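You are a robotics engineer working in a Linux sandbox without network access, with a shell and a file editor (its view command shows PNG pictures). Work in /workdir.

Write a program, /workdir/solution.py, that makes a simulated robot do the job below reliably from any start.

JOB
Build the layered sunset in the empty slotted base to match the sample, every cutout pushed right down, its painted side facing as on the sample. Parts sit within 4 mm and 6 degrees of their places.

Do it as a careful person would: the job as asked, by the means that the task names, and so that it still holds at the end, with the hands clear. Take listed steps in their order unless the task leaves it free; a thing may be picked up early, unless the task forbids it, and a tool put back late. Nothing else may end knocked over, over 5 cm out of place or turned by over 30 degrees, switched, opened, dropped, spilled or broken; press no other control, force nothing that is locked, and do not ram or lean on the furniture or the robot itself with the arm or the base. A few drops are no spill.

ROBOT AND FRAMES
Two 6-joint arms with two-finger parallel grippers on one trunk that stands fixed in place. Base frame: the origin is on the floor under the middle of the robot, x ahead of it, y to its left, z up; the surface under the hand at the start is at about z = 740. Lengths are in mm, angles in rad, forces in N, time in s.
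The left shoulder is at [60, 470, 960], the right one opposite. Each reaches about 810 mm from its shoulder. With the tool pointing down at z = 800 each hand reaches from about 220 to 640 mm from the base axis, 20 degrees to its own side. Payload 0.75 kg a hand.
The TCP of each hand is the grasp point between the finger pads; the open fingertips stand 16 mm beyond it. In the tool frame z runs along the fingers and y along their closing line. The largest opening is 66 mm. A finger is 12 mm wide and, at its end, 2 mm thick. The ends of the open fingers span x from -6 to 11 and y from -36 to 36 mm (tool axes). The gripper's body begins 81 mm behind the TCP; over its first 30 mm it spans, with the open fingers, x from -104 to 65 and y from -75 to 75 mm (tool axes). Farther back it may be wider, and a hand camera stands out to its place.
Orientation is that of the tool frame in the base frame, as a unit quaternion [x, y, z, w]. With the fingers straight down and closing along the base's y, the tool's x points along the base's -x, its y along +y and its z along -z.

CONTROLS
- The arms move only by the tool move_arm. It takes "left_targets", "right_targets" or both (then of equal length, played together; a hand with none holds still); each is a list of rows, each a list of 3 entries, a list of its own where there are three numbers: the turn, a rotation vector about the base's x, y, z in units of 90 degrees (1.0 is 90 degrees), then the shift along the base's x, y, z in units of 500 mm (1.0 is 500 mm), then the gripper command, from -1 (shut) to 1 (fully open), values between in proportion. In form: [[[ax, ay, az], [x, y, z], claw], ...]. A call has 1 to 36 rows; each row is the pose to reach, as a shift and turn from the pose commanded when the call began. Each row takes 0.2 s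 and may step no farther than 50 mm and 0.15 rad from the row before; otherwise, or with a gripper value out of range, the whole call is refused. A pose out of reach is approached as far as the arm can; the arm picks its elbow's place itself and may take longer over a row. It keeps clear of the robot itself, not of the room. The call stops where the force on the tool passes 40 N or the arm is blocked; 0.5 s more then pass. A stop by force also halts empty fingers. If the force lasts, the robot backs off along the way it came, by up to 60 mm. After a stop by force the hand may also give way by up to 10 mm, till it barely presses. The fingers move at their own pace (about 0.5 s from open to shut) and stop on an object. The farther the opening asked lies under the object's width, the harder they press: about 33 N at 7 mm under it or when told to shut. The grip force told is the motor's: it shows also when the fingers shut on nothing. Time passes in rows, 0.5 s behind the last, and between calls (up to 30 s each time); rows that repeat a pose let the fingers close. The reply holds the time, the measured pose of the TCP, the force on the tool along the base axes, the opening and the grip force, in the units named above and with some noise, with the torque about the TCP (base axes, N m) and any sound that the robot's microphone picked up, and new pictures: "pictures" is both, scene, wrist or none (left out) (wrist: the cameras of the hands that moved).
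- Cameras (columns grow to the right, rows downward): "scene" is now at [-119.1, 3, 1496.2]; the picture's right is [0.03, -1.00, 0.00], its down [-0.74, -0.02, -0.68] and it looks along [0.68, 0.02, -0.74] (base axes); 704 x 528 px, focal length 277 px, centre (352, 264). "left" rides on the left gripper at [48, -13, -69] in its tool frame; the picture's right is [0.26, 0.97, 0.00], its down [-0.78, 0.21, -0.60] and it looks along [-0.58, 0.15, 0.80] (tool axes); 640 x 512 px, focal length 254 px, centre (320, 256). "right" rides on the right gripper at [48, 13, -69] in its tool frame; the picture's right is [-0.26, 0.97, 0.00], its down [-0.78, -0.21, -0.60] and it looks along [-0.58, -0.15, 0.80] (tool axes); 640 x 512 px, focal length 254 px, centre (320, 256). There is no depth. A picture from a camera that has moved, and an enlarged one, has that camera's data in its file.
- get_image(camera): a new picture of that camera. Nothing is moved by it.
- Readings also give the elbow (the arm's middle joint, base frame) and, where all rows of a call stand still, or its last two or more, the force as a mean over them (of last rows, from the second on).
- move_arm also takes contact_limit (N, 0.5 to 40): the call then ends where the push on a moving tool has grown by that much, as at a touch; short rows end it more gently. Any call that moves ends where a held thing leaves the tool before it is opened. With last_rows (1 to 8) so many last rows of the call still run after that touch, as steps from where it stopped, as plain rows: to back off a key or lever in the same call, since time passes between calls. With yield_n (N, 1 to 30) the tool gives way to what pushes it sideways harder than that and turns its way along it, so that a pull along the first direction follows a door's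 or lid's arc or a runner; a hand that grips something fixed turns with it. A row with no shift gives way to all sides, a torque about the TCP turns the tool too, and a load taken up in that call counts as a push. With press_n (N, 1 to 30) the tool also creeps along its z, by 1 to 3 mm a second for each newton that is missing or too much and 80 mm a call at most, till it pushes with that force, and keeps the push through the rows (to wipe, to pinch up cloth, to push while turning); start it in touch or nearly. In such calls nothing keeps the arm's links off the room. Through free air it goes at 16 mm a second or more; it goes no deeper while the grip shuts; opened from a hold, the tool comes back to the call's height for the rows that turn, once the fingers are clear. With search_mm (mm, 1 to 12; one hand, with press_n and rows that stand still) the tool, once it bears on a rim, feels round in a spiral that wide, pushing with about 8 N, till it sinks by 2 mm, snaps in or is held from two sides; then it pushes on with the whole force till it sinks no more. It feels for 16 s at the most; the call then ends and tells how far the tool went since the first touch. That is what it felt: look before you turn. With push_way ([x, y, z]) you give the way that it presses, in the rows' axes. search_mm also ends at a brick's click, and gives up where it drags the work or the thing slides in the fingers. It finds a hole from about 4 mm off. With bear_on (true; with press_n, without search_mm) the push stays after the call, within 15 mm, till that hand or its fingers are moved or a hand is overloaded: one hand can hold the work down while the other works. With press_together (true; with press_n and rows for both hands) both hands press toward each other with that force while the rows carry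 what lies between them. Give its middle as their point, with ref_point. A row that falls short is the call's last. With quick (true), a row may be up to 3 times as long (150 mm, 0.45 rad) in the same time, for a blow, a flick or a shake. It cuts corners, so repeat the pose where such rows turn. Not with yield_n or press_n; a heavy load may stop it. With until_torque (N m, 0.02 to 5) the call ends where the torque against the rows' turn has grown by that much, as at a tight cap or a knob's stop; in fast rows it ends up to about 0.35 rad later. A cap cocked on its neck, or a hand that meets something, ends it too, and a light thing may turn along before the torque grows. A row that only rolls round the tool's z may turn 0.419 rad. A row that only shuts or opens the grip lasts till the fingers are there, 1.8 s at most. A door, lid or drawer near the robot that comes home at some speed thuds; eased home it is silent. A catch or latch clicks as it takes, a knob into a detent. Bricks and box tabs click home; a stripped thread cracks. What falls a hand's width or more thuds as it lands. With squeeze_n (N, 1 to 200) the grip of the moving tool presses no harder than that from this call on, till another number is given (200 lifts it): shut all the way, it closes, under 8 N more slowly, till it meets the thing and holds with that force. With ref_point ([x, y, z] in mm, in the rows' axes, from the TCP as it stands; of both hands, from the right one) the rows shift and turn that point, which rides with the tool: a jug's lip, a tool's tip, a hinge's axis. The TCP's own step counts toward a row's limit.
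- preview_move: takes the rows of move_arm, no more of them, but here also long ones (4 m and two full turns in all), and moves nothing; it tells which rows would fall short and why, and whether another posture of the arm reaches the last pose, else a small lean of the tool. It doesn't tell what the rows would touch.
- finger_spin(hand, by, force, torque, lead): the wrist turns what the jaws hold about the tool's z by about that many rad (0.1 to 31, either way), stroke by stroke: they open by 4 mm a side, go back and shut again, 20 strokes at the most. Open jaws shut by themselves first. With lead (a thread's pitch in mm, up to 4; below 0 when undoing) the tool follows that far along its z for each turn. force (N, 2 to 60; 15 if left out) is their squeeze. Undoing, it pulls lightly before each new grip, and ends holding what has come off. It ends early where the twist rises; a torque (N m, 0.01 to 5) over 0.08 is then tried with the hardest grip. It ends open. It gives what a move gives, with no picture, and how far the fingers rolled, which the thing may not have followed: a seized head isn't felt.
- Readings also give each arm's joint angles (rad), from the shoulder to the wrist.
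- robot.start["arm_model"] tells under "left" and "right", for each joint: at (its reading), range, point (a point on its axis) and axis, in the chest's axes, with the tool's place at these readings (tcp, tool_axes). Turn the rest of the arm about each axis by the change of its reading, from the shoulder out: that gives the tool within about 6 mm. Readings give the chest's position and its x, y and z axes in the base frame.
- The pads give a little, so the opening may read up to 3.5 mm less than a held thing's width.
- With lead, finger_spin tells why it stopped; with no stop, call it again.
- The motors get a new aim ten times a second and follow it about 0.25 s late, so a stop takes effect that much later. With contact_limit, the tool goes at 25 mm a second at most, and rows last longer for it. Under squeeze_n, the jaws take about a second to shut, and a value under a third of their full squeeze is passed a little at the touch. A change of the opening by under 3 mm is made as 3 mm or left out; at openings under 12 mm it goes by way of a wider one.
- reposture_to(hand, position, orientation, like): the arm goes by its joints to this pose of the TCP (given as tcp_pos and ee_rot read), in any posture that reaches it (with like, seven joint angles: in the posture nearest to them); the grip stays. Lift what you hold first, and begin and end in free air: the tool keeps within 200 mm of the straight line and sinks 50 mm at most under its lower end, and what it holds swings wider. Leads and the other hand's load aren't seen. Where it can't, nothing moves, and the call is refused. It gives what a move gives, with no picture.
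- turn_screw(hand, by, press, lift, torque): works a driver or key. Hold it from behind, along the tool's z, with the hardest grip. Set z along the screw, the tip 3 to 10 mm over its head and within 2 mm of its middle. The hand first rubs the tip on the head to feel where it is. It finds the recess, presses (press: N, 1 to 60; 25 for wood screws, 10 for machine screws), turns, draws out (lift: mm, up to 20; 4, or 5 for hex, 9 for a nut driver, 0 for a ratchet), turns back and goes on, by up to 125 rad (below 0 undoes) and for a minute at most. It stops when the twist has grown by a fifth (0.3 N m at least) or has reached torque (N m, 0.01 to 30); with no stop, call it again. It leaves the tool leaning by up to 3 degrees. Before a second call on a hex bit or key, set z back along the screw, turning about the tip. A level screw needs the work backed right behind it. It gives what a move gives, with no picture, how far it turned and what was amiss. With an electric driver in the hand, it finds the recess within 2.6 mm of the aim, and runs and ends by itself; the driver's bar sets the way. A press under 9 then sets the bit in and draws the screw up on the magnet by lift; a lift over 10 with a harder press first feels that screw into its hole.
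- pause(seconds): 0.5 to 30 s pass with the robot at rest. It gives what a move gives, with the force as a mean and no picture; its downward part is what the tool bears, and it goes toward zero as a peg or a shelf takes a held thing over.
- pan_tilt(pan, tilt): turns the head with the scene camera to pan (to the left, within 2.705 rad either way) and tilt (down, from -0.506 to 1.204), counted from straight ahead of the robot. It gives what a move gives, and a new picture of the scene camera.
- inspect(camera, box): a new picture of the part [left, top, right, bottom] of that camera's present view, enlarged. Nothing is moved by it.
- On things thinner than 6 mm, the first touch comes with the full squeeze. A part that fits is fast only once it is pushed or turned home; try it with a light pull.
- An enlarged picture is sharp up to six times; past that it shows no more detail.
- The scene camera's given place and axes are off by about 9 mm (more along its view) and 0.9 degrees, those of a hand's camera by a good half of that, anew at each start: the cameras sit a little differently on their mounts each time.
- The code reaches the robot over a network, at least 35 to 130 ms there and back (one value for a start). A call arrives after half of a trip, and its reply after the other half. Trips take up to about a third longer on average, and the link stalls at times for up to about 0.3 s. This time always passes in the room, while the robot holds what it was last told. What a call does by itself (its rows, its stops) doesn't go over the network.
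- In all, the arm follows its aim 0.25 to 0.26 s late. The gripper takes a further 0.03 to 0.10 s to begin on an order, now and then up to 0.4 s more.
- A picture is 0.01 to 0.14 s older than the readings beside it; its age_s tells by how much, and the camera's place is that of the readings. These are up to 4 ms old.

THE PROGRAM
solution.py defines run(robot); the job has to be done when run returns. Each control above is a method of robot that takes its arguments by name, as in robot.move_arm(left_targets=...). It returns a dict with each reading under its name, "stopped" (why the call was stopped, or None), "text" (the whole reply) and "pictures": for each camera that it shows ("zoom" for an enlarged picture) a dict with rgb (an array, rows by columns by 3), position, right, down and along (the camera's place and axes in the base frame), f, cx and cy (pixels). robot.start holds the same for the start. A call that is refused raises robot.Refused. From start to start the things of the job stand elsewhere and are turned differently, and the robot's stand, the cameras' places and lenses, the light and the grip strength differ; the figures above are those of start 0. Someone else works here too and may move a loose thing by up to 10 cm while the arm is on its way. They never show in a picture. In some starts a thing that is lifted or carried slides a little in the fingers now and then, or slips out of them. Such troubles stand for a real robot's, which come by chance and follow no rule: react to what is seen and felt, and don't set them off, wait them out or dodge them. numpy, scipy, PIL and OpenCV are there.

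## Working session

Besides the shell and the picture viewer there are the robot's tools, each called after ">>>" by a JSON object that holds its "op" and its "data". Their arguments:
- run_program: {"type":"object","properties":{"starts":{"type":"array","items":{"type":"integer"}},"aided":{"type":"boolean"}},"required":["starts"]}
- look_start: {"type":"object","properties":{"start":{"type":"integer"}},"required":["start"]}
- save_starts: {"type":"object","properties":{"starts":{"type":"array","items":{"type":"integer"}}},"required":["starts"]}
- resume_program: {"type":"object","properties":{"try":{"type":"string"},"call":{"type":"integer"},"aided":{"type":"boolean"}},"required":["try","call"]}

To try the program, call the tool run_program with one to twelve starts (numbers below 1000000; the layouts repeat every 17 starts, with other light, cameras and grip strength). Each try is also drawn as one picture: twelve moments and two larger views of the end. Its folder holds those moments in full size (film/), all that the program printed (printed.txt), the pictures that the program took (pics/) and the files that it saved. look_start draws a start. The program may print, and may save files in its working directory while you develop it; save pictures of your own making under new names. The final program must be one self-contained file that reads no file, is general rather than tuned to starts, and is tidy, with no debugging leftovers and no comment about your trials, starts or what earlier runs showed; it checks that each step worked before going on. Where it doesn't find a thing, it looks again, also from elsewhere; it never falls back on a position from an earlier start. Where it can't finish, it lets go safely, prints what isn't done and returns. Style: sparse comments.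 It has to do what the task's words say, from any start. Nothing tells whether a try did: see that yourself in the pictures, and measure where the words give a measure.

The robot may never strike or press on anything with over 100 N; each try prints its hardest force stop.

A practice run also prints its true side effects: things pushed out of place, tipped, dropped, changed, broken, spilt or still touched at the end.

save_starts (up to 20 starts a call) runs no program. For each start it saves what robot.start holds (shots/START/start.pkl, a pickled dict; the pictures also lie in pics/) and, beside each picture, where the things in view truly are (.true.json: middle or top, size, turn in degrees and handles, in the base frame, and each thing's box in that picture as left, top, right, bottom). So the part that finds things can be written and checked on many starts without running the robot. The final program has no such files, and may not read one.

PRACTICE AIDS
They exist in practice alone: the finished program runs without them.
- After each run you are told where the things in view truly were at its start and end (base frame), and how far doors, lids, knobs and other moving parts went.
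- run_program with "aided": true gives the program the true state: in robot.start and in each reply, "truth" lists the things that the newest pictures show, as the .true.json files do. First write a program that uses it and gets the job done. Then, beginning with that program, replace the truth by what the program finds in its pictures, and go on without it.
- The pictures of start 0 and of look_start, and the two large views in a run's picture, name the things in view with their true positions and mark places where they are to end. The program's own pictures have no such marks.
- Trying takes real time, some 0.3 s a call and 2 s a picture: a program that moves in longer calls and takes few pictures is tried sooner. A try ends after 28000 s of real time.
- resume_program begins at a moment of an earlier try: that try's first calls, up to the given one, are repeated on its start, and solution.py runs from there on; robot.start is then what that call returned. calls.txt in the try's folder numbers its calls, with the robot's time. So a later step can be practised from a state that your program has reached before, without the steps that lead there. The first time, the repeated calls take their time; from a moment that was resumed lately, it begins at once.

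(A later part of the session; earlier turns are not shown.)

>>> {"op": "run_program", "data": {"starts": [8,11], "aided": true}}

```text
start 8: the program ran to its end; ended at 1415 s after 465 calls; force stops 0; side effects: none; picture: runs/036_start8/film.png
truly, at the start (base frame, mm): slotted base middle [529.0, -12.0, 752.0], turned 92.0 degrees; sky panel middle [561.0, 302.0, 828.0], turned -87.0 degrees; lighthouse cutout middle [502.0, 394.0, 793.0], turned -87.0 degrees; cloud cutout middle [506.0, 309.0, 804.0], turned -87.0 degrees; tall pine cutout middle [510.0, 214.0, 791.0], turned -87.0 degrees; hill cutout middle [449.0, 352.0, 773.0], turned -87.0 degrees; short pine cutout middle [455.0, 217.0, 779.0], turned -87.0 degrees; mountain cutout middle [467.0, -337.0, 788.0], turned -73.0 degrees; sun cutout middle [387.0, -267.0, 804.0], turned -73.0 degrees; sailboat cutout middle [414.0, -353.0, 788.0], turned -73.0 degrees; cloud cutout middle [441.0, -439.0, 804.0], turned -73.0 degrees; wave cutout middle [362.0, -370.0, 763.0], turned -73.0 degrees; drying block middle [506.0, 299.0, 750.0], turned -87.0 degrees; glued sunset sample middle [713.0, 64.0, 862.0], turned -92.0 degrees; drying block middle [414.0, -353.0, 750.0], turned -73.0 degrees
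truly, at the end (base frame, mm): slotted base middle [300.0, 40.0, 752.0], turned 95.0 degrees; sky panel middle [245.0, 35.0, 832.0], turned 95.0 degrees; lighthouse cutout middle [319.0, 135.0, 797.0], turned 95.0 degrees; cloud cutout middle [266.0, 106.0, 808.0], turned 96.0 degrees; tall pine cutout middle [365.0, -52.0, 795.0], turned 96.0 degrees; hill cutout middle [334.0, -23.0, 777.0], turned 95.0 degrees; short pine cutout middle [360.0, 0.0, 783.0], turned 95.0 degrees; mountain cutout middle [300.0, 40.0, 792.0], turned 95.0 degrees; sailboat cutout middle [326.0, 69.0, 792.0], turned 95.0 degrees; cloud cutout middle [279.0, -30.0, 808.0], turned 95.0 degrees; wave cutout middle [351.0, 98.0, 767.0], turned 95.0 degrees; drying block middle [414.0, -353.0, 750.0], turned -73.0 degrees
Looking again: the cloud has slipped from the fingers
Looking again: the lighthouse has slipped from the fingers
Looking again: the cloud has slipped from the fingers
Looking again: the sky has slipped from the fingers
Looking again: the sky from place 1 of block 1 is not where it was
Looking again: the sky from place 1 of block 1 is not where it was
Looking again: the sky from place 1 of block 1 is not where it was
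Looking again: the sky from place 1 of block 1 is not where it was
Looking again: the sky from place 1 of block 1 is not where it was
Looking again: the sky from place 1 of block 1 is not where it was
Looking again: the sky from place 1 of block 1 is not where it was
Looking again: the sky from place 1 of block 1 is not where it was
Looking again: the sky from place 1 of block 1 is not where it was
Looking again: the sky from place 1 of block 1 is not where it was
Looking again: the sky from place 1 of block 1 is not where it was
calls 465 cpu 292 placed 11 fell ['sky', 'lighthouse', 'cloud', 'cloud']

start 11: the program ran to its end; ended at 946 s after 341 calls; force stops 0; side effects: none; picture: runs/036_start11/film.png
truly, at the start (base frame, mm): slotted base middle [369.0, 66.0, 752.0], turned 90.0 degrees; sky panel middle [421.0, 416.0, 828.0], turned -84.0 degrees; lighthouse cutout middle [356.0, 505.0, 793.0], turned -84.0 degrees; cloud cutout middle [365.0, 421.0, 804.0], turned -84.0 degrees; tall pine cutout middle [375.0, 326.0, 791.0], turned -84.0 degrees; hill cutout middle [306.0, 460.0, 773.0], turned -84.0 degrees; short pine cutout middle [319.0, 325.0, 779.0], turned -84.0 degrees; mountain cutout middle [537.0, -248.0, 788.0], turned -109.0 degrees; sun cutout middle [515.0, -145.0, 804.0], turned -109.0 degrees; sailboat cutout middle [485.0, -230.0, 788.0], turned -109.0 degrees; cloud cutout middle [456.0, -315.0, 804.0], turned -109.0 degrees; wave cutout middle [434.0, -211.0, 763.0], turned -109.0 degrees; drying block middle [366.0, 411.0, 750.0], turned -84.0 degrees; drying block middle [485.0, -230.0, 750.0], turned -109.0 degrees; glued sunset sample middle [593.0, 166.0, 862.0], turned -70.0 degrees
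truly, at the end (base frame, mm): slotted base middle [276.0, -39.0, 752.0], turned 93.0 degrees; sky panel middle [219.0, -41.0, 832.0], turned 93.0 degrees; lighthouse cutout middle [298.0, 55.0, 797.0], turned 93.0 degrees; cloud cutout middle [244.0, 28.0, 808.0], turned 93.0 degrees; tall pine cutout middle [336.0, -133.0, 795.0], turned 93.0 degrees; hill cutout middle [307.0, -103.0, 777.0], turned 93.0 degrees; short pine cutout middle [334.0, -82.0, 783.0], turned 93.0 degrees; mountain cutout middle [275.0, -39.0, 792.0], turned 93.0 degrees; sun cutout middle [247.0, -40.0, 808.0], turned 93.0 degrees; sailboat cutout middle [302.0, -11.0, 792.0], turned 94.0 degrees; cloud cutout middle [251.0, -108.0, 808.0], turned 93.0 degrees; wave cutout middle [329.0, 16.0, 767.0], turned 93.0 degrees; drying block middle [365.0, 411.0, 750.0], turned -84.0 degrees
Looking again: the short pine has slipped from the fingers
Looking again: the sailboat has slipped from the fingers
Looking again: the sun has slipped from the fingers
calls 341 cpu 156 placed 11 fell ['short pine', 'sun', 'sailboat']
```

```bash
cd /workdir/runs; grep -v "^  #\|scene\|HOVER\|scores" 036_start8/log.txt | awk '/DROP|slipped/{f=1} /^FETCH/{f=0} f' | cut -c1-210 | head -150
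```

```text
TROUBLE #50 the cloud has slipped from the fingers
SURVEY [('base', array([303. ,  42. ,  95.1])), ('block 1', array([508.3, 300.3, -87.4])), ('block 2', array([ 415.7, -352.4,  -72.7])), ('sample', array([716.7,  64.6, -92.3]))] 210.0
LOCATE cloud [267.7 108.1 829.4]
SURVEY [('base', array([302.2,  42.3,  94.9])), ('block 1', array([508.1, 300.2, -87.5])), ('block 2', array([ 414. , -352.4,  -72.8])), ('sample', array([715.8,  63.9, -92.4]))] 210.0
   #57 sight base 0.91 n248 [ 0.1 -0.1  0.4  0.   0.1 -0. ]
   #57 sight block 1 0.96 n516 [ 0.8  0.1  0.3 -0.   0.1 -0.1]
   #57 sight block 2 0.92 n285 [ 0.  -0.2  0.  -0.  -0.   0. ]
   #57 sight sample none
   #60 sight base 0.97 n363 [-1.6 -0.1 -0.7  0.1  0.2  0. ]
   #60 sight block 1 0.92 n292 [-0.3 -0.1  0.9  0.2  0.   0. ]
   #60 sight block 2 none
   #60 sight sample none
  SEEK paint 1.6 ['0.88/164', '0.96/137', '0.93/122'] [286.9 109.5 814.1]
LOCATED #60 cloud ('cloud from place 3 of block 1', array([271.8, 108.4, 772.8]), 'normal 70')
PICK cloud left w 6.0 hold [ 0.  0. 81.] z [-0.52, 0.0, -0.86] at [299.6 110.5 848.9] down 36 D 387 cpu 43
   #62 sight cloud from place 3 of block 1 0.93 n139 [ 0.4 -0.2  0.9 -0.   0.1  0. ]
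   #63 sight cloud from place 3 of block 1 0.81 n147 [-0.6 -0.3  0.2 -0.2  0.2 -0.1]
   #64 sight cloud from place 3 of block 1 0.85 n175 [ 0.4  0.  -0.7  0.1 -0.1  0. ]
    GRASP [ 0.7  1.1 -2. ] [0.2, 0.4, 1.7]
 INSERT cloud D 328
   #67 sight base 0.99 n187 [ 0.4 -0.6 -0.4 -0.1 -0.  -0. ]
   #68 sight base 1.00 n349 [-0.1  0.1 -0.1  0.1  0.   0. ]
   #68 piece cloud 0.63 n103 [ 0.   0.1 -0.  -0.1 -0.   0. ]
   #68 piece cloud 0.86 n145 [-0.   0.1 -5.8 -0.1 -0.6  0.2]
    SIDE None 0.48 board 1.00 piece 0.96 n157 [-0.5  0.  -6.7 -0.1 -1.   0. ]
   #69 piece cloud 0.88 n148 [-0.2 -0.   0.1  0.   0.1  0. ]
   #69 TAB [[2.2, -0.4, 9.3]] [-0.6 -1.1  0.1] w 5.3 F [0.5, -1.3, 2.3]
    SURPRISE 26.655226349607194
   #72 sight base 0.99 n340 [-0.1  0.2 -0.1  0.   0.  -0. ]
   #72 piece cloud 0.90 n146 [ 0.   0.   0.   0.4 -0.1 -0.1]
   #72 piece cloud 0.91 n146 [-0.6  0.   0.7  0.4 -0.9 -0. ]
   #72 TAB [[-0.6, 0.1, -6.9]] [ 0.2  0.  -0.3] w 5.3 F [-0.2, -0.9, 2.8]
   #73 sight base 0.99 n339 [ 0.  -0.4  0.1  0.   0.   0. ]
   #73 piece cloud 0.82 n120 [-0.1  0.   0.   0.4  0.  -0. ]
   #73 piece cloud 0.86 n126 [ 0.7  0.1  0.5 -0.   1.   0.1]
   #73 TAB [[0.7, 0.3, -14.6]] [ 0.1  0.  -0. ] w 5.3 F [-0.2, 1.1, 9.4]
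   #76 sight base 0.97 n520 [-0.1  0.3  0.4 -0.   0.  -0. ]
   #76 piece cloud 0.94 n161 [ 0.3 -0.   0.2  0.  -0.   0.5]
    PROUD 0.2
DROP lighthouse 17 54
TROUBLE #121 the lighthouse has slipped from the fingers
SURVEY [('base', array([302.4,  42.8,  95. ])), ('block 1', array([507.1, 301.1, -87.4])), ('block 2', array([ 415.2, -352.3,  -72.6])), ('sample', array([716.5,  64.6, -92.2]))] 210.0
LOCATE lighthouse [472.  329.8 950.1]
SURVEY [('base', array([301.9,  43.3,  94.9])), ('block 1', array([507. , 301. , -87.4])), ('block 2', array([ 414.1, -352.1,  -72.7])), ('sample', array([715.9,  64.2, -92.4]))] 210.0
   #127 sight base 0.45 n177 [30.6 19.2 -0.1 -0.  -0.   5.8]
   #127 sight block 1 0.98 n470 [0.1 0.1 0.  0.  0.  0.1]
   #127 sight block 2 none
   #127 sight sample 0.92 n453 [ 0.3 -1.7  0.2  0.  -0.  -0.1]
   #129 sight base none
   #129 sight block 1 0.96 n537 [-0.3  0.1  0.  -0.   0.   0. ]
   #129 sight block 2 none
   #129 sight sample none
  SEEK paint 2.3 ['0.90/107', '0.89/102', '0.94/51'] [472.7 458.8 743.5]
LOCATED #129 lighthouse ('lighthouse from place 2 of block 1', array([506. , 455.7, 743.4]), 'normal 1')
PICK lighthouse left w 18.5 hold [ 0.   2.9 49.4] z [0.0, 0.98, -0.21] at [456.9 460.4 740.5] down 12 D 352 cpu 76
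   #130 sight lighthouse from place 2 of block 1 0.91 n100 [-0.2  0.8 -0.2  0.1  0.2 -0.7]
   #131 sight lighthouse from place 2 of block 1 0.81 n138 [ 0.   0.3 -0.2  0.3 -0.  -0.2]
   #132 sight lighthouse from place 2 of block 1 0.88 n169 [ 0.  -0.2 -0.2 -0.1 -0.   0.1]
    GRASP [ 2.6 -0.5 -1.6] [-11.1, 2.5, 15.0]
HAND_OVER from left 16.6
   #135 piece lighthouse 0.92 n97 [ 4.7 -0.9 -0.5  1.2 -2.5  0.2]
   #137 piece lighthouse 0.94 n99 [ 0.1  0.2 -0.   0.3 -0.   0.2]
   #138 sight lighthouse from place 2 of block 1 0.83 n107 [-1.1 -0.2 -0.6 -0.4 -0.4  0.1]
   #139 sight lighthouse from place 2 of block 1 0.83 n107 [ 0.1 -0.1  0.4  0.  -0.1  0.1]
   #140 sight lighthouse from place 2 of block 1 0.81 n103 [-0.1  0.   0.2  0.  -0.   0. ]
   #141 sight lighthouse from place 2 of block 1 0.82 n123 [-0.4 -0.2 -0.   0.1 -0.1  0.1]
    GRASP [-1.4 -0.  -0.9] [-2.6, -2.6, 0.0]
HANDED [32.6, 5.1]
HAND_OVER from right 5.1
   #146 piece lighthouse 0.88 n130 [ 0.1 -0.1 -0.2 -0.4 -0.1 -0.4]
   #148 piece lighthouse 0.88 n129 [ 0.   0.  -0.   0.1 -0.   0.2]
   #149 sight lighthouse from place 2 of block 1 0.94 n66 [-2.   1.6  1.2 -0.5  0.9  0.7]
   #150 sight lighthouse from place 2 of block 1 0.88 n139 [-0.5  0.7 -1.   0.1 -1.2 -0.5]
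   #151 sight lighthouse from place 2 of block 1 0.96 n179 [-0.4  0.1 -0.1  0.1 -0.2  0. ]
    GRASP [-1.6 -1.1  1. ] [-2.5, -0.1, 1.7]
HANDED [5.1, 21.1]
 INSERT lighthouse D 323
   #158 sight base 0.89 n218 [-0.6 -2.1  0.5 -0.1  0.1  0.1]
   #159 sight base 0.91 n453 [-0.   0.9 -0.5  0.  -0.   0. ]
   #159 piece lighthouse 0.79 n104 [-0.1  0.1  0.   0.1  0.   0.2]
   #159 piece lighthouse 0.86 n111 [-0.6  0.1 -0.5  0.1  0.2  0.3]
    SIDE None 0.54 board 0.92 piece 0.94 n90 [-0.2 -0.  -0.4 -0.  -0.8  0.2]
   #160 TAB [[-0.8, 3.3, 16.9]] [ 0.5 -0.2  0. ] w 5.1 F [1.0, -0.3, 1.5]
   #166 sight base 0.95 n444 [-0.5  0.3  0.  -0.1  0.  -0. ]
   #166 piece lighthouse 0.86 n108 [ 0.1  0.1 -0.1  0.1 -0.   0.3]
   #166 piece lighthouse 0.89 n108 [-0.1 -0.  -0.2 -0.2  0.9  0.2]
   #166 TAB [[0.8, 0.2, -7.1]] [ 0.3 -0.4  0.5] w 5.1 F [1.7, -1.2, 1.5]
   #167 sight base 0.95 n411 [-0.  -0.  -0.3 -0.  -0.  -0. ]
   #167 piece lighthouse 0.85 n88 [-0.1  0.2  0.   0.2  0.   0.3]
   #167 piece lighthouse 0.95 n98 [ 0.7  0.1  0.8 -0.3  3.4  0.2]
    SIDE None 0.53 board 0.92 piece 0.92 n46 [-0.7 -0.   0.  -0.2  0.8 -0. ]
   #168 piece lighthouse 0.92 n94 [-0.  -0.1  0.1  0.1  0.   0.1]
   #168 TAB [[0.3, 0.1, -13.1]] [0.2 0.4 0.8] w 5.1 F [0.0, -0.4, 9.3]
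   #171 sight base 0.89 n627 [ 0.1  0.3  0.1 -0.   0.   0. ]
   #171 piece lighthouse 0.93 n143 [ 0.1 -0.2  0.   0.1  0.6  0.8]
    PROUD 0.1
DROP cloud 25 46
TROUBLE #251 the cloud has slipped from the fingers
SURVEY [('base', array([301.6,  41.5,  94.8])), ('block 1', array([507.5, 299.2, -87.7])), ('block 2', array([ 413. , -353. ,  -72.7])), ('sample', array([715.6,  63.5, -92.4]))] 210.0
LOCATE cloud [ 402.5 -178.8  951.7]
SURVEY [('base', array([301.5,  41.2,  94.8])), ('block 1', array([507.6, 298.7, -87.8])), ('block 2', array([ 412.6, -353.4,  -72.7])), ('sample', array([715.5,  62.8, -92.4]))] 210.0
   #257 sight base 0.87 n487 [ 0.2  0.2  0.1 -0.1  0.  -0. ]
   #257 sight block 1 none
   #257 sight block 2 0.95 n207 [ 0.4 -0.4 -0.3 -0.   0.  -0.1]
   #257 sight sample 0.88 n742 [ 0.1 -1.7 -0.1  0.  -0.  -0.1]
   #259 sight base 0.93 n408 [-0.1  0.6  1.3  0.1 -0.   0.1]
   #259 sight block 1 none
   #259 sight block 2 0.96 n172 [-0.3  0.1 -0.4  0.  -0.  -0.1]
   #259 sight sample 0.77 n123 [-0.2  0.  -0.2 -0.  -0.   0.1]
  SEEK paint 2.6 ['0.96/164', '0.98/153', '0.97/117'] [ 363.5 -249.9  763.1]
LOCATED #259 cloud ('cloud from place 4 of block 2', array([ 389.3, -214.3,  763.2]), 'normal 1')
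PICK cloud right w 8.0 hold [ 0. -3. 30.] z [0.0, -1.0, 0.0] at [ 371.8 -238.6  760.2] down 1 D 388 cpu 131
   #260 sight cloud from place 4 of block 2 1.00 n108 [-0.5  0.2 -0.2 -0.1 -0.  -0.7]
   #261 sight cloud from place 4 of block 2 0.91 n175 [ 0.4 -0.2 -0.2  0.2  0.  -0.4]
   #262 sight cloud from place 4 of block 2 0.90 n216 [ 0.   0.2 -0.3 -0.  -0.   0.1]
    GRASP [-3.1 -0.4  0.7] [-5.9, -4.0, 13.2]
HAND_OVER from right 6.7
   #265 piece cloud 0.83 n155 [-2.6  0.1  0.6 -0.3 -0.4 -0.2]
   #268 piece cloud 0.61 n120 [0.7 0.2 0.2 9.8 1.4 1.6]
   #269 sight cloud from place 4 of block 2 0.93 n123 [0.3 0.3 3.7 0.4 6.8 0.6]
   #270 sight cloud from place 4 of block 2 0.90 n133 [-0.1  0.3  0.6  0.  -0.  -0. ]
   #271 sight cloud from place 4 of block 2 0.92 n146 [-0.1  0.3  0.3 -0.  -0.1 -0. ]
   #272 sight cloud from place 4 of block 2 0.86 n166 [-0.   0.3  0.2  0.  -0.   0. ]
    GRASP [-1.8  0.2  0.4] [-3.9, 2.5, -0.3]
HANDED [5.4, 22.7]
 INSERT cloud D 426
   #277 sight base none
   #278 sight base 0.90 n509 [ 0.3  0.7  0.5  0.  -0.1  0.2]
   #278 piece cloud 0.86 n150 [ 0.1  0.1 -0.   0.   0.   0.1]
   #278 piece cloud 0.89 n159 [ 0.7  0.1 -0.7  0.1  0.1  0.1]
    SIDE None 0.49 board 0.84 piece 0.93 n129 [-0.5  0.  -1.1  0.  -0.8  0.1]
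   #279 TAB [[-0.9, -1.5, 18.9]] [-0.2  0.4 -0.4] w 5.4 F [0.3, -0.7, 1.9]
    SURPRISE 32.53361913307042
   #286 sight base 0.93 n537 [ 0.2 -0.2  0.2 -0.1 -0.1 -0.1]
   #286 piece cloud 0.84 n130 [-0.1  0.1  0.1  0.2 -0.1  0.1]
   #286 piece cloud 0.85 n135 [ 0.9  0.1 -0.4  0.1  1.   0. ]
   #286 TAB [[0.0, -0.2, -6.0]] [-0.1 -0.5  0.1] w 5.4 F [-3.3, 5.7, 0.8]
   #287 sight base 0.88 n477 [-0.1 -0.  -0.2  0.   0.   0.1]
   #287 piece cloud 0.86 n119 [-0.2  0.1  0.1  0.1  0.1  0.1]
   #287 piece cloud 0.89 n128 [ 0.5  0.1  0.6 -0.2  0.4  0.2]
   #287 TAB [[1.0, 0.2, -13.4]] [-0.2 -0.4 -0.3] w 5.4 F [0.3, 1.5, 8.6]
   #290 sight base 0.85 n718 [-0.1  0.6  0.5  0.1 -0.   0.1]
   #290 piece cloud 0.86 n171 [ 0.2 -0.1 -0.   0.2 -0.2 -0.4]
    PROUD -0.0
DROP sky 40 57
TROUBLE #301 the sky has slipped from the fingers
SURVEY [('base', array([301.1,  41.5,  94.8])), ('block 1', array([507. , 298.7, -87.6])), ('block 2', array([ 412.2, -353.4,  -72.7])), ('sample', array([714.4,  63.1, -92.8]))] 210.0
LOCATE sky [297.2  68.5 949. ]
SURVEY [('base', array([300.9,  42.1,  94.8])), ('block 1', array([506.8, 299.1, -87.6])), ('block 2', array([ 411.9, -353. ,  -72.8])), ('sample', array([714.2,  63.5, -92.7]))] 210.0
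   #307 sight base 0.87 n752 [ 0.1 -0.1 -0.1 -0.  -0.  -0. ]
```

View /workdir/runs/036_start8/film.png

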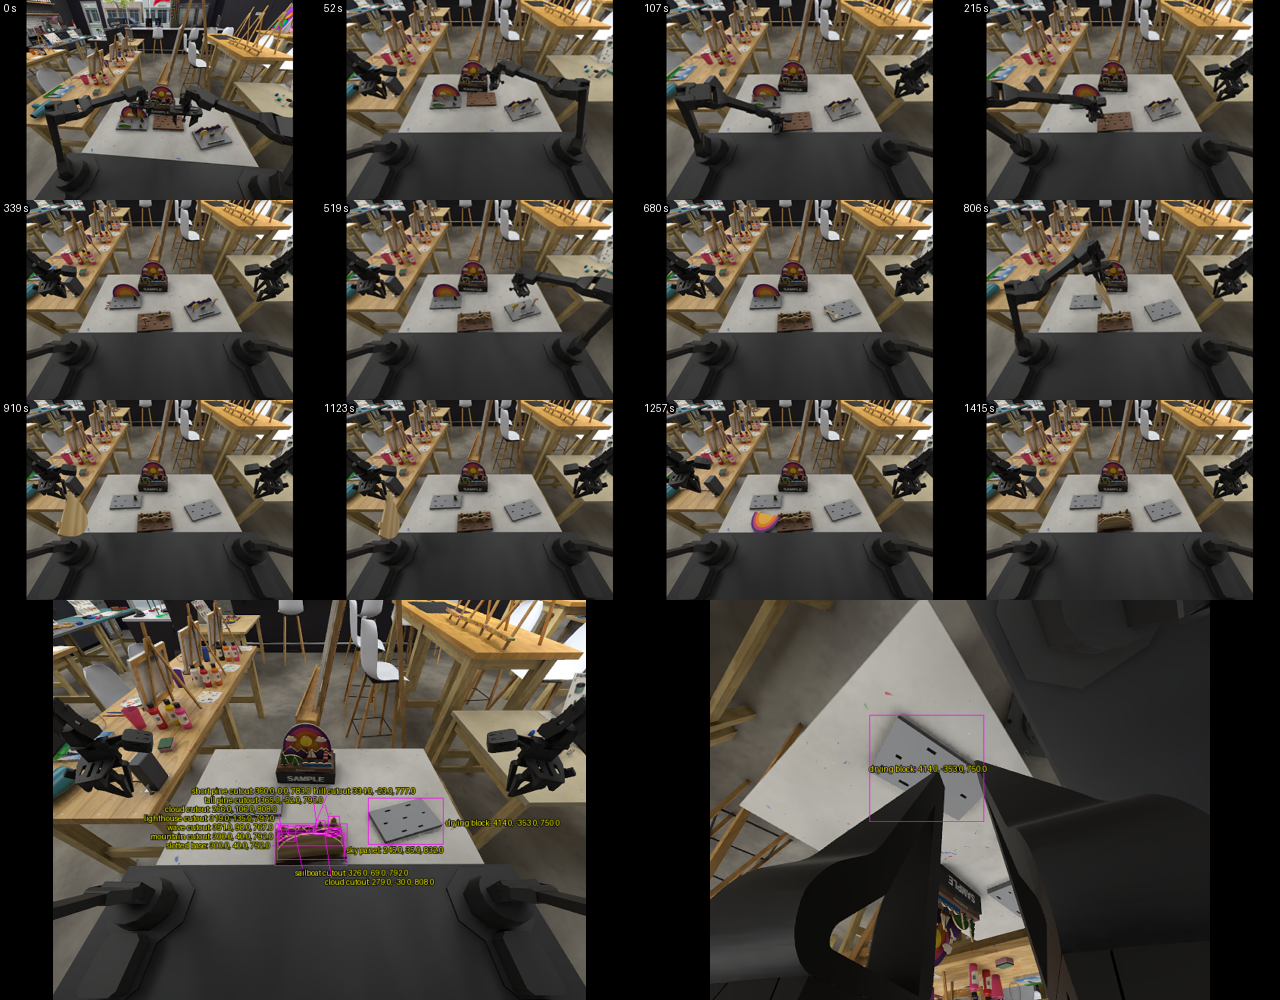

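```bash
cd /workdir/runs; grep -v "scene\|HOVER\|scores\|SURVEY" 036_start8/log.txt | awk '/LOCATE sky/{f=1} /^FETCH/{f=0} f' | cut -c1-190 | grep -v "sight b\|sight sample"| head -70; grep -n "slipped\|PICK\|HAND" 036_start8/log.txt | tail -12 | cut -c1-200
```

```text
LOCATE sky [297.2  68.5 949. ]
  #306 l n12 miss [-1.5  1.5 -0.8] [ 1 -1  4 -3  5  3] [-1  1 -1  0 -1 -1] 
  #307 l n2 miss [-0.1  0.4 -1. ] [ 0 -1  4  0 -4 -5] [ 0  0 -1  1 -1 -1] 
  #308 l n14 miss [-1.  -1.7  1.9] [-12  -8  -2   2   1 -13] [ 1 -1  1 -1  1  1] 
  #309 r n14 miss [ 2.6 -1.6 -1.5] [-5  2  2 -1 -2 -3] [ 1  1 -1  1 -1  1] 
  #310 r n2 miss [ 2.  -0.8  1.2] [-5  2 -7  0  8  3] [ 1 -1 -1  0  1  1] 
  SEEK paint 28.5 ['0.97/292', '0.86/171', '0.91/235'] [430.6 -50.1 758.5]
LOCATED #310 sky ('sky from place 1 of block 1', array([366. , -32.3, 770.1]), 'normal 10')
  #311 r n16 miss [-0.5 -1.4  1.1] [-7 -4 -1  0  0 -7] [-1 -1  1 -1  1 -1] 
PICK sky left w 28.0 hold [80.  -2.9 -9.4] z [0.0, -0.98, 0.21] at [377.   47.4 763.9] down 4 D 514 cpu 164
  #312 l n18 miss [-1.8  1.6 -3. ] [  0  -6  20  -2 -12   8] [-1  1 -1 -1 -1 -1] 
   #312 sight sky from place 1 of block 1 0.93 n221 [-0.2  0.1  0.4 -0.1  0.  -0. ]
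  #313 l n9 miss [-0.1  0.2  1.2] [ 1 -2 -1 -2  3  8] [-1  1  1 -1 -1  1] 
   #313 sight sky from place 1 of block 1 0.96 n189 [ 0.1 -0.3 -0.3  0.1 -0.1  0. ]
  #314 l n5 miss [ 0.   2.8 -1. ] [2 0 4 4 3 0] [-1  1  0  1 -1 -1] 
   #314 sight sky from place 1 of block 1 0.97 n162 [-0.2  0.1 -0.   0.  -0.   0. ]
    GRASP [0.7 2.9 0.9] [-2.3, 3.5, 6.4]
  #316 l n8 miss [-0.5  1.6 -5.4] [  0  15 -10   4  11  -8] [ 0 -1 -1  1  1 -1] 
HAND_OVER from left 27.2
   #317 piece sky 1.00 n136 [ 1.8  1.  -1.2  8.5  0.8  1.7]
  #318 l n31 miss [ 2.9  0.6 -1. ] [  1   5  -8  11  -3 -11] [ 1 -1  1 -1 -1  1] 
   #319 piece sky 0.76 n168 [ 1.8 -3.1 -6.8 19.4 -2.1  0.9]
  #320 r n18 miss [-2.6  0.9 -0.7] [  3   0  -1 -10   3   8] [ 1  1  1  1 -1  1] 
   #320 sight sky from place 1 of block 1 0.73 n329 [-1.5  2.4 -3.8 -0.1 -3.4 -0.1]
  #321 r n2 miss [-0.5  0.4 -0.7] [ 1  1  2  2 -1 -2] [-1  0  0  1 -1 -1] 
   #321 sight sky from place 1 of block 1 0.71 n302 [ 0.1  0.7 -0.2 -0.2  0.1 -0.3]
  #322 r n2 miss [-0.8 -0.6 -1. ] [-1  0  3 -2  3  3] [ 0 -1 -1 -1 -1  1] 
TROUBLE #322 the sky from place 1 of block 1 is not where it was
   #322 sight sky from place 1 of block 1 0.29 n65 [-0.1  0.3 -0.7  0.3  0.1  0.3]
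  #323 r n5 miss [ 1.8 -0.9  1.6] [-6  4 -6  0  9 -3] [-1 -1  1 -1  1  1] 
HANDED [27.4, 28.0]
  #324 l n16 miss [ 0.6 -0.4  2.5] [  1   4 -11  -3   8   1] [ 1 -1  1  1  1 -1] 
  #325 r n19 miss [-1.9 -0.   1.6] [-1 -4 -2  1  8  3] [-1 -1 -1 -1  1 -1] 
HAND_OVER from left 27.4
   #327 piece sky 0.70 n172 [ 1.  -0.1  2.9 18.2  2.6  0.6]
  #328 l n18 miss [0.6 1.2 2.6] [  1  -8  -1  17  -5 -14] [-1  1  1 -1 -1  1] 
   #329 piece sky 0.78 n195 [ 0.5 -0.4  2.4 -0.  -0.4 -0. ]
  #330 r n19 miss [ 1.1 -1.9 -5.3] [-4  9  2 -5  0 -4] [ 1  1 -1  1 -1  1] 
TROUBLE #330 the sky from place 1 of block 1 is not where it was
   #330 sight sky from place 1 of block 1 0.53 n115 [ 1.7  0.3  1.   0.2 -1.4 -0.4]
  #331 r n5 miss [ 0.2  0.7 -2.3] [ 2  4  2  0 -3  1] [-1 -1 -1 -1  1  1] 
HANDED [27.4, 28.0]
  #332 l n19 miss [-1.2  0.9  0.8] [ 8 -1 -2 -3  7 13] [ 1 -1  1  1  1  1] 
  #333 r n21 miss [ 0.5 -1.2  3.5] [ -2  -3 -10  -4   3   2] [-1 -1  1 -1  1 -1] 
HAND_OVER from left 27.4
   #335 piece sky 0.73 n181 [-0.5 -0.9  1.8  0.6  0.9 -0.1]
  #336 l n18 miss [-0.3 -1.6 -0.4] [-3  3 -6  7 -1 -2] [-1  1  1 -1 -1  1] 
   #337 piece sky 0.88 n154 [0.5 0.7 1.6 5.2 0.  0. ]
  #338 r n23 miss [-0.7 -0.5 -3. ] [ 0  2  8  3 -3  0] [ 1  1  1  1 -1  1] 
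   #338 sight sky from place 1 of block 1 0.57 n203 [-2.2  0.3 -2.1  0.6 -2.6 -0.2]
  #339 r n2 miss [-0.1 -0.1 -1.9] [ 0  4  0 -3  0 -1] [ 0 -1 -1 -1  1  0] 
TROUBLE #339 the sky from place 1 of block 1 is not where it was
   #339 sight sky from place 1 of block 1 0.43 n46 [-0.2  0.2 -0.6  0.4 -0.1  0.2]
  #340 r n6 miss [-0.6  1.   0.7] [ 2  1 -3  0  3 -3] [-1 -1  1 -1  1  1] 
HANDED [27.4, 28.0]
  #341 l n19 miss [ 1.8  1.9 -1.4] [ 9  2  3  1 -9 11] [ 1 -1  1  1  1  1] 
  #342 r n22 miss [ 0.2 -1.   1.4] [-2 -2 -4 -3  1  0] [-1 -1  1 -1  1 -1] 
HAND_OVER from left 27.4
   #344 piece sky 0.89 n158 [ 0.5  0.   0.4  0.3 -0.5 -0. ]
  #345 l n18 miss [-6.5 -4.3  4.4] [-13 -10   2   4  -1  -7] [-1  1  1 -1 -1  1] 
   #346 piece sky 0.82 n420 [ 0.3 -0.1  0.5 -0.1  0.3  0. ]
  #347 r n20 miss [ 0.2 -0.2 -1.9] [ 0  3  1 -1 -2  6] [ 1  1  1  1 -1  1] 
   #347 sight sky from place 1 of block 1 0.65 n289 [-2.2 -0.4 -1.   0.2 -3.5 -0.3]
  #348 r n2 miss [-1.4 -0.1  2. ] [ 0 -6  1 -1  2  1] [ 0 -1 -1  1  1 -1] 
TROUBLE #348 the sky from place 1 of block 1 is not where it was
   #348 sight sky from place 1 of block 1 0.52 n75 [-0.4 -0.4  0.4 -0.3 -0.2 -0.1]
  #349 r n6 miss [ 0.6 -0.3 -0. ] [-2  4 -3  1  4  0] [-1 -1 -1 -1  1  1] 
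HANDED [27.4, 28.0]
  #350 l n18 miss [-4.6 -0.3  0.8] [  1 -13   5  -2   9  -5] [ 1 -1  1  1  1  1] 
  #351 r n22 miss [-0.2 -1.   0.6] [-8 -2 -1  3  0 -6] [-1 -1 -1 -1  1 -1] 
825:HAND_OVER from left 27.2
833:HANDED [27.2, 28.0]
841:HAND_OVER from left 27.2
849:HANDED [27.2, 28.0]
857:HAND_OVER from left 27.2
865:HANDED [27.2, 28.0]
873:HAND_OVER from left 27.4
881:HANDED [27.4, 28.0]
882:TROUBLE #410 the sky has slipped from the fingers
910:PICK sky left w 28.0 hold [ 80.  10. -10.] z [0.0, 1.0, 0.0] at [392.6 327.6 747.4] down 12 D 337 cpu 276
921:HAND_OVER from left 27.2
938:HANDED [43.2, 5.1]
```

```bash
cd /workdir/dev; cat > ov.py <<'EOF'
import sys,glob,cv2,numpy as np
d=glob.glob('/workdir/runs/'+sys.argv[1])[0];ims=[]
for n in sys.argv[2:]:
    for f in sorted(glob.glob('%s/o%03d*.jpg'%(d,int(n)))):
        im=cv2.resize(cv2.imread(f),(560,448),interpolation=cv2.INTER_AREA);cv2.putText(im,f.split('/')[-1],(5,20),0,.7,(0,0,255),2);ims.append(im)
c=3 if len(ims)>4 else 2
while len(ims)%c: ims.append(ims[0]*0)
cv2.imwrite('/workdir/pics/t.png',np.vstack([np.hstack(ims[i:i+c]) for i in range(0,len(ims),c)]))
EOF
python3 ov.py 036_start8 317 319 320 321 322 330; grep -n "TROUBLE #410" -B8 -A60 /workdir/runs/036_start8/log.txt | grep -v "scene\|HOVER\|scores\|SURVEY\|sight b\|sight sample" | cut -c1-170
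```

```text
874-   #405 piece sky 0.59 n161 [ -2.6  -4.7   1.7 -16.5  -1.5  -3.5]
875-  #406 l n17 miss [-0.3  1.6 -0.1] [ 3 -1  2  1  8  9] [-1  1 -1 -1 -1 -1] 
876-   #407 piece sky 0.50 n142 [0.3 1.8 0.6 7.7 2.1 3.8]
877-  #408 r n19 miss [ 1.4 -2.5 -2.1] [-8  4  1 -4  1  3] [ 1  1  1  1 -1  1] 
878-TROUBLE #408 the sky from place 1 of block 1 is not where it was
879-   #408 sight sky from place 1 of block 1 0.44 n181 [-1.6 -0.  -1.8 -0.9 -5.5  0.8]
880-  #409 r n6 miss [-0.9  0.2  0.7] [-1 -5  6  5  0 -2] [-1 -1 -1 -1  1  1] 
881-HANDED [27.4, 28.0]
882:TROUBLE #410 the sky has slipped from the fingers
883-  #410 l n17 miss [-1.3  1.8  5.7] [ 12  -3 -18  -2  17  18] [0 0 0 0 0 0] stopped in row 16 (left hand): the held thing left the tool; the commanded pose is now the 
884-  #412 r n21 miss [-1.4  2.2 -2.7] [16 -6 13 -5 -8 16] [ 1 -1 -1 -1  1 -1] 
890-LOCATE sky [ 193.   436.2 1072.7]
896-  #416 l n12 miss [ 2.3 -0.4  2.3] [ -9   8 -14  10   8  -9] [-1  1  1  1 -1 -1] 
897-  #417 l n2 miss [ 0.2 -0.7  1.9] [-7 -5 -4  3  3 -3] [ 1 -1  1 -1 -1  1] 
902-  #418 l n18 miss [-0.4 -1.1 -1.5] [ 4 18 -2 -6  8  2] [ 1  1  1 -1  1  1] 
903-  #419 l n2 miss [-1.3 -0.1  1.2] [  5 -15   5   0   0   5] [-1 -1  1  1 -1 -1] 
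908-  SEEK paint 18.9 ['0.96/564', '1.00/296', '0.93/320'] [292.2 280.2 762.9]
909-LOCATED #419 sky ('sky from place 1 of block 1', array([356.2, 258.7, 770.4]), 'normal 12')
910-PICK sky left w 28.0 hold [ 80.  10. -10.] z [0.0, 1.0, 0.0] at [392.6 327.6 747.4] down 12 D 337 cpu 276
911-  #420 l n17 miss [-1.1 -3.7 -1.1] [-12   0   4   2  -9  -9] [-1  1 -1  1 -1 -1] 
912-   #420 sight sky from place 1 of block 1 1.00 n253 [-0.3 -0.3 -0.5  0.1  0.   0.3]
913-  #421 l n10 miss [ 0.8  2.7 -1.4] [ 9  6 -4  1  5  1] [-1  1  1 -1 -1  1] 
914-   #421 sight sky from place 1 of block 1 1.00 n300 [-0.  -0.4  0.3 -0.1  0.2  0.2]
915-  #422 l n1 miss [-0.7 -0.  -0.6] [ 1 -1  6 -9 -7 12] [-1 -1  1 -1 -1  1] 
916-   #422 sight sky from place 1 of block 1 1.00 n303 [-0.2 -0.2  0.  -0.1  0.   0.1]
917-  #423 l n5 miss [-3.4 -0.1 -2.3] [-4  3  7  1 -4  3] [-1  1 -1 -1 -1  1] 
918-   #423 sight sky from place 1 of block 1 0.61 n190 [-0.6  1.8  2.   0.7 -0.1  0.1]
919-    GRASP [ 1.3 -0.3  0.1] [-3.0, 2.0, 4.0]
920-  #425 l n8 miss [ 0.4 -0.2 -0. ] [ 1  0  1 -5 -3  4] [ 0 -1 -1  1  1 -1] 
921-HAND_OVER from left 27.2
922-   #426 piece sky 1.00 n298 [-0.1  3.2  0.   3.1  0.5  0.2]
923-  #427 l n20 miss [-3.1  0.3 -1.6] [-3  1  7  0  4  0] [-1  1 -1 -1  1 -1] 
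924-   #428 piece sky 1.00 n300 [ 0.1  0.1 -0.1 -0.7 -0.  -0.3]
925-  #429 r n13 miss [ 4.5 -3.7 -1.9] [-11   2   2   2   1   6] [ 1  1 -1 -1 -1  1] 
926-   #429 sight sky from place 1 of block 1 0.89 n222 [ 2.4 -1.9  0.4 -0.3 -0.   0.1]
927-  #430 r n2 miss [0.5 0.4 0.9] [ 0  0  1 -9  0  3] [ 1 -1 -1 -1  0 -1] 
928-   #430 sight sky from place 1 of block 1 0.89 n238 [ 0.5 -0.2  0.2  0.  -0.1 -0.1]
929-  #431 r n1 miss [ 0.6 -0.6 -2.2] [-2  2  4 -2 -2 13] [ 1 -1  1  1  1  1] 
930-   #431 sight sky from place 1 of block 1 0.91 n239 [-0.4 -0.1  0.1 -0.  -0.  -0. ]
931-  #432 r n4 miss [-0.9  0.7 -2. ] [ 2  4  0 -1  1  9] [-1  1 -1 -1 -1 -1] 
932-   #432 sight sky from place 1 of block 1 0.91 n230 [-0.3 -0.1 -0.  -0.  -0.  -0.1]
933-  #433 r n1 miss [-0.5  0.7 -1.4] [ 2  5 -4  3  4  2] [-1 -1  0 -1 -1 -1] 
934-  #434 r n1 miss [-0.1  0.6 -0.9] [ 1  4 -2  0  2  3] [-1 -1  1 -1 -1 -1] 
935-    GRASP [-0.7  0.7  0.5] [1.0, 3.6, -1.6]
936-  #437 l n6 miss [-1.6  0.3 -0.7] [ 0 -6 14 -4 -6  2] [ 1  1 -1 -1  1 -1] 
937-  #438 l n20 miss [0.6 1.1 2.4] [ 5  1 -9  1  4  3] [ 1 -1  1  1 -1  1] 
938-HANDED [43.2, 5.1]
939- INSERT sky D 401
940-  #439 r n14 miss [ 0.   1.2 -4.2] [ 2 12 -3 -3 -1  1] [-1 -1 -1  1  1 -1] 
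942-  #440 r n9 miss [-0.1 -0.2 -1.4] [ 1  2  2 -1 -5  5] [-1  1  1  1 -1 -1] 
```

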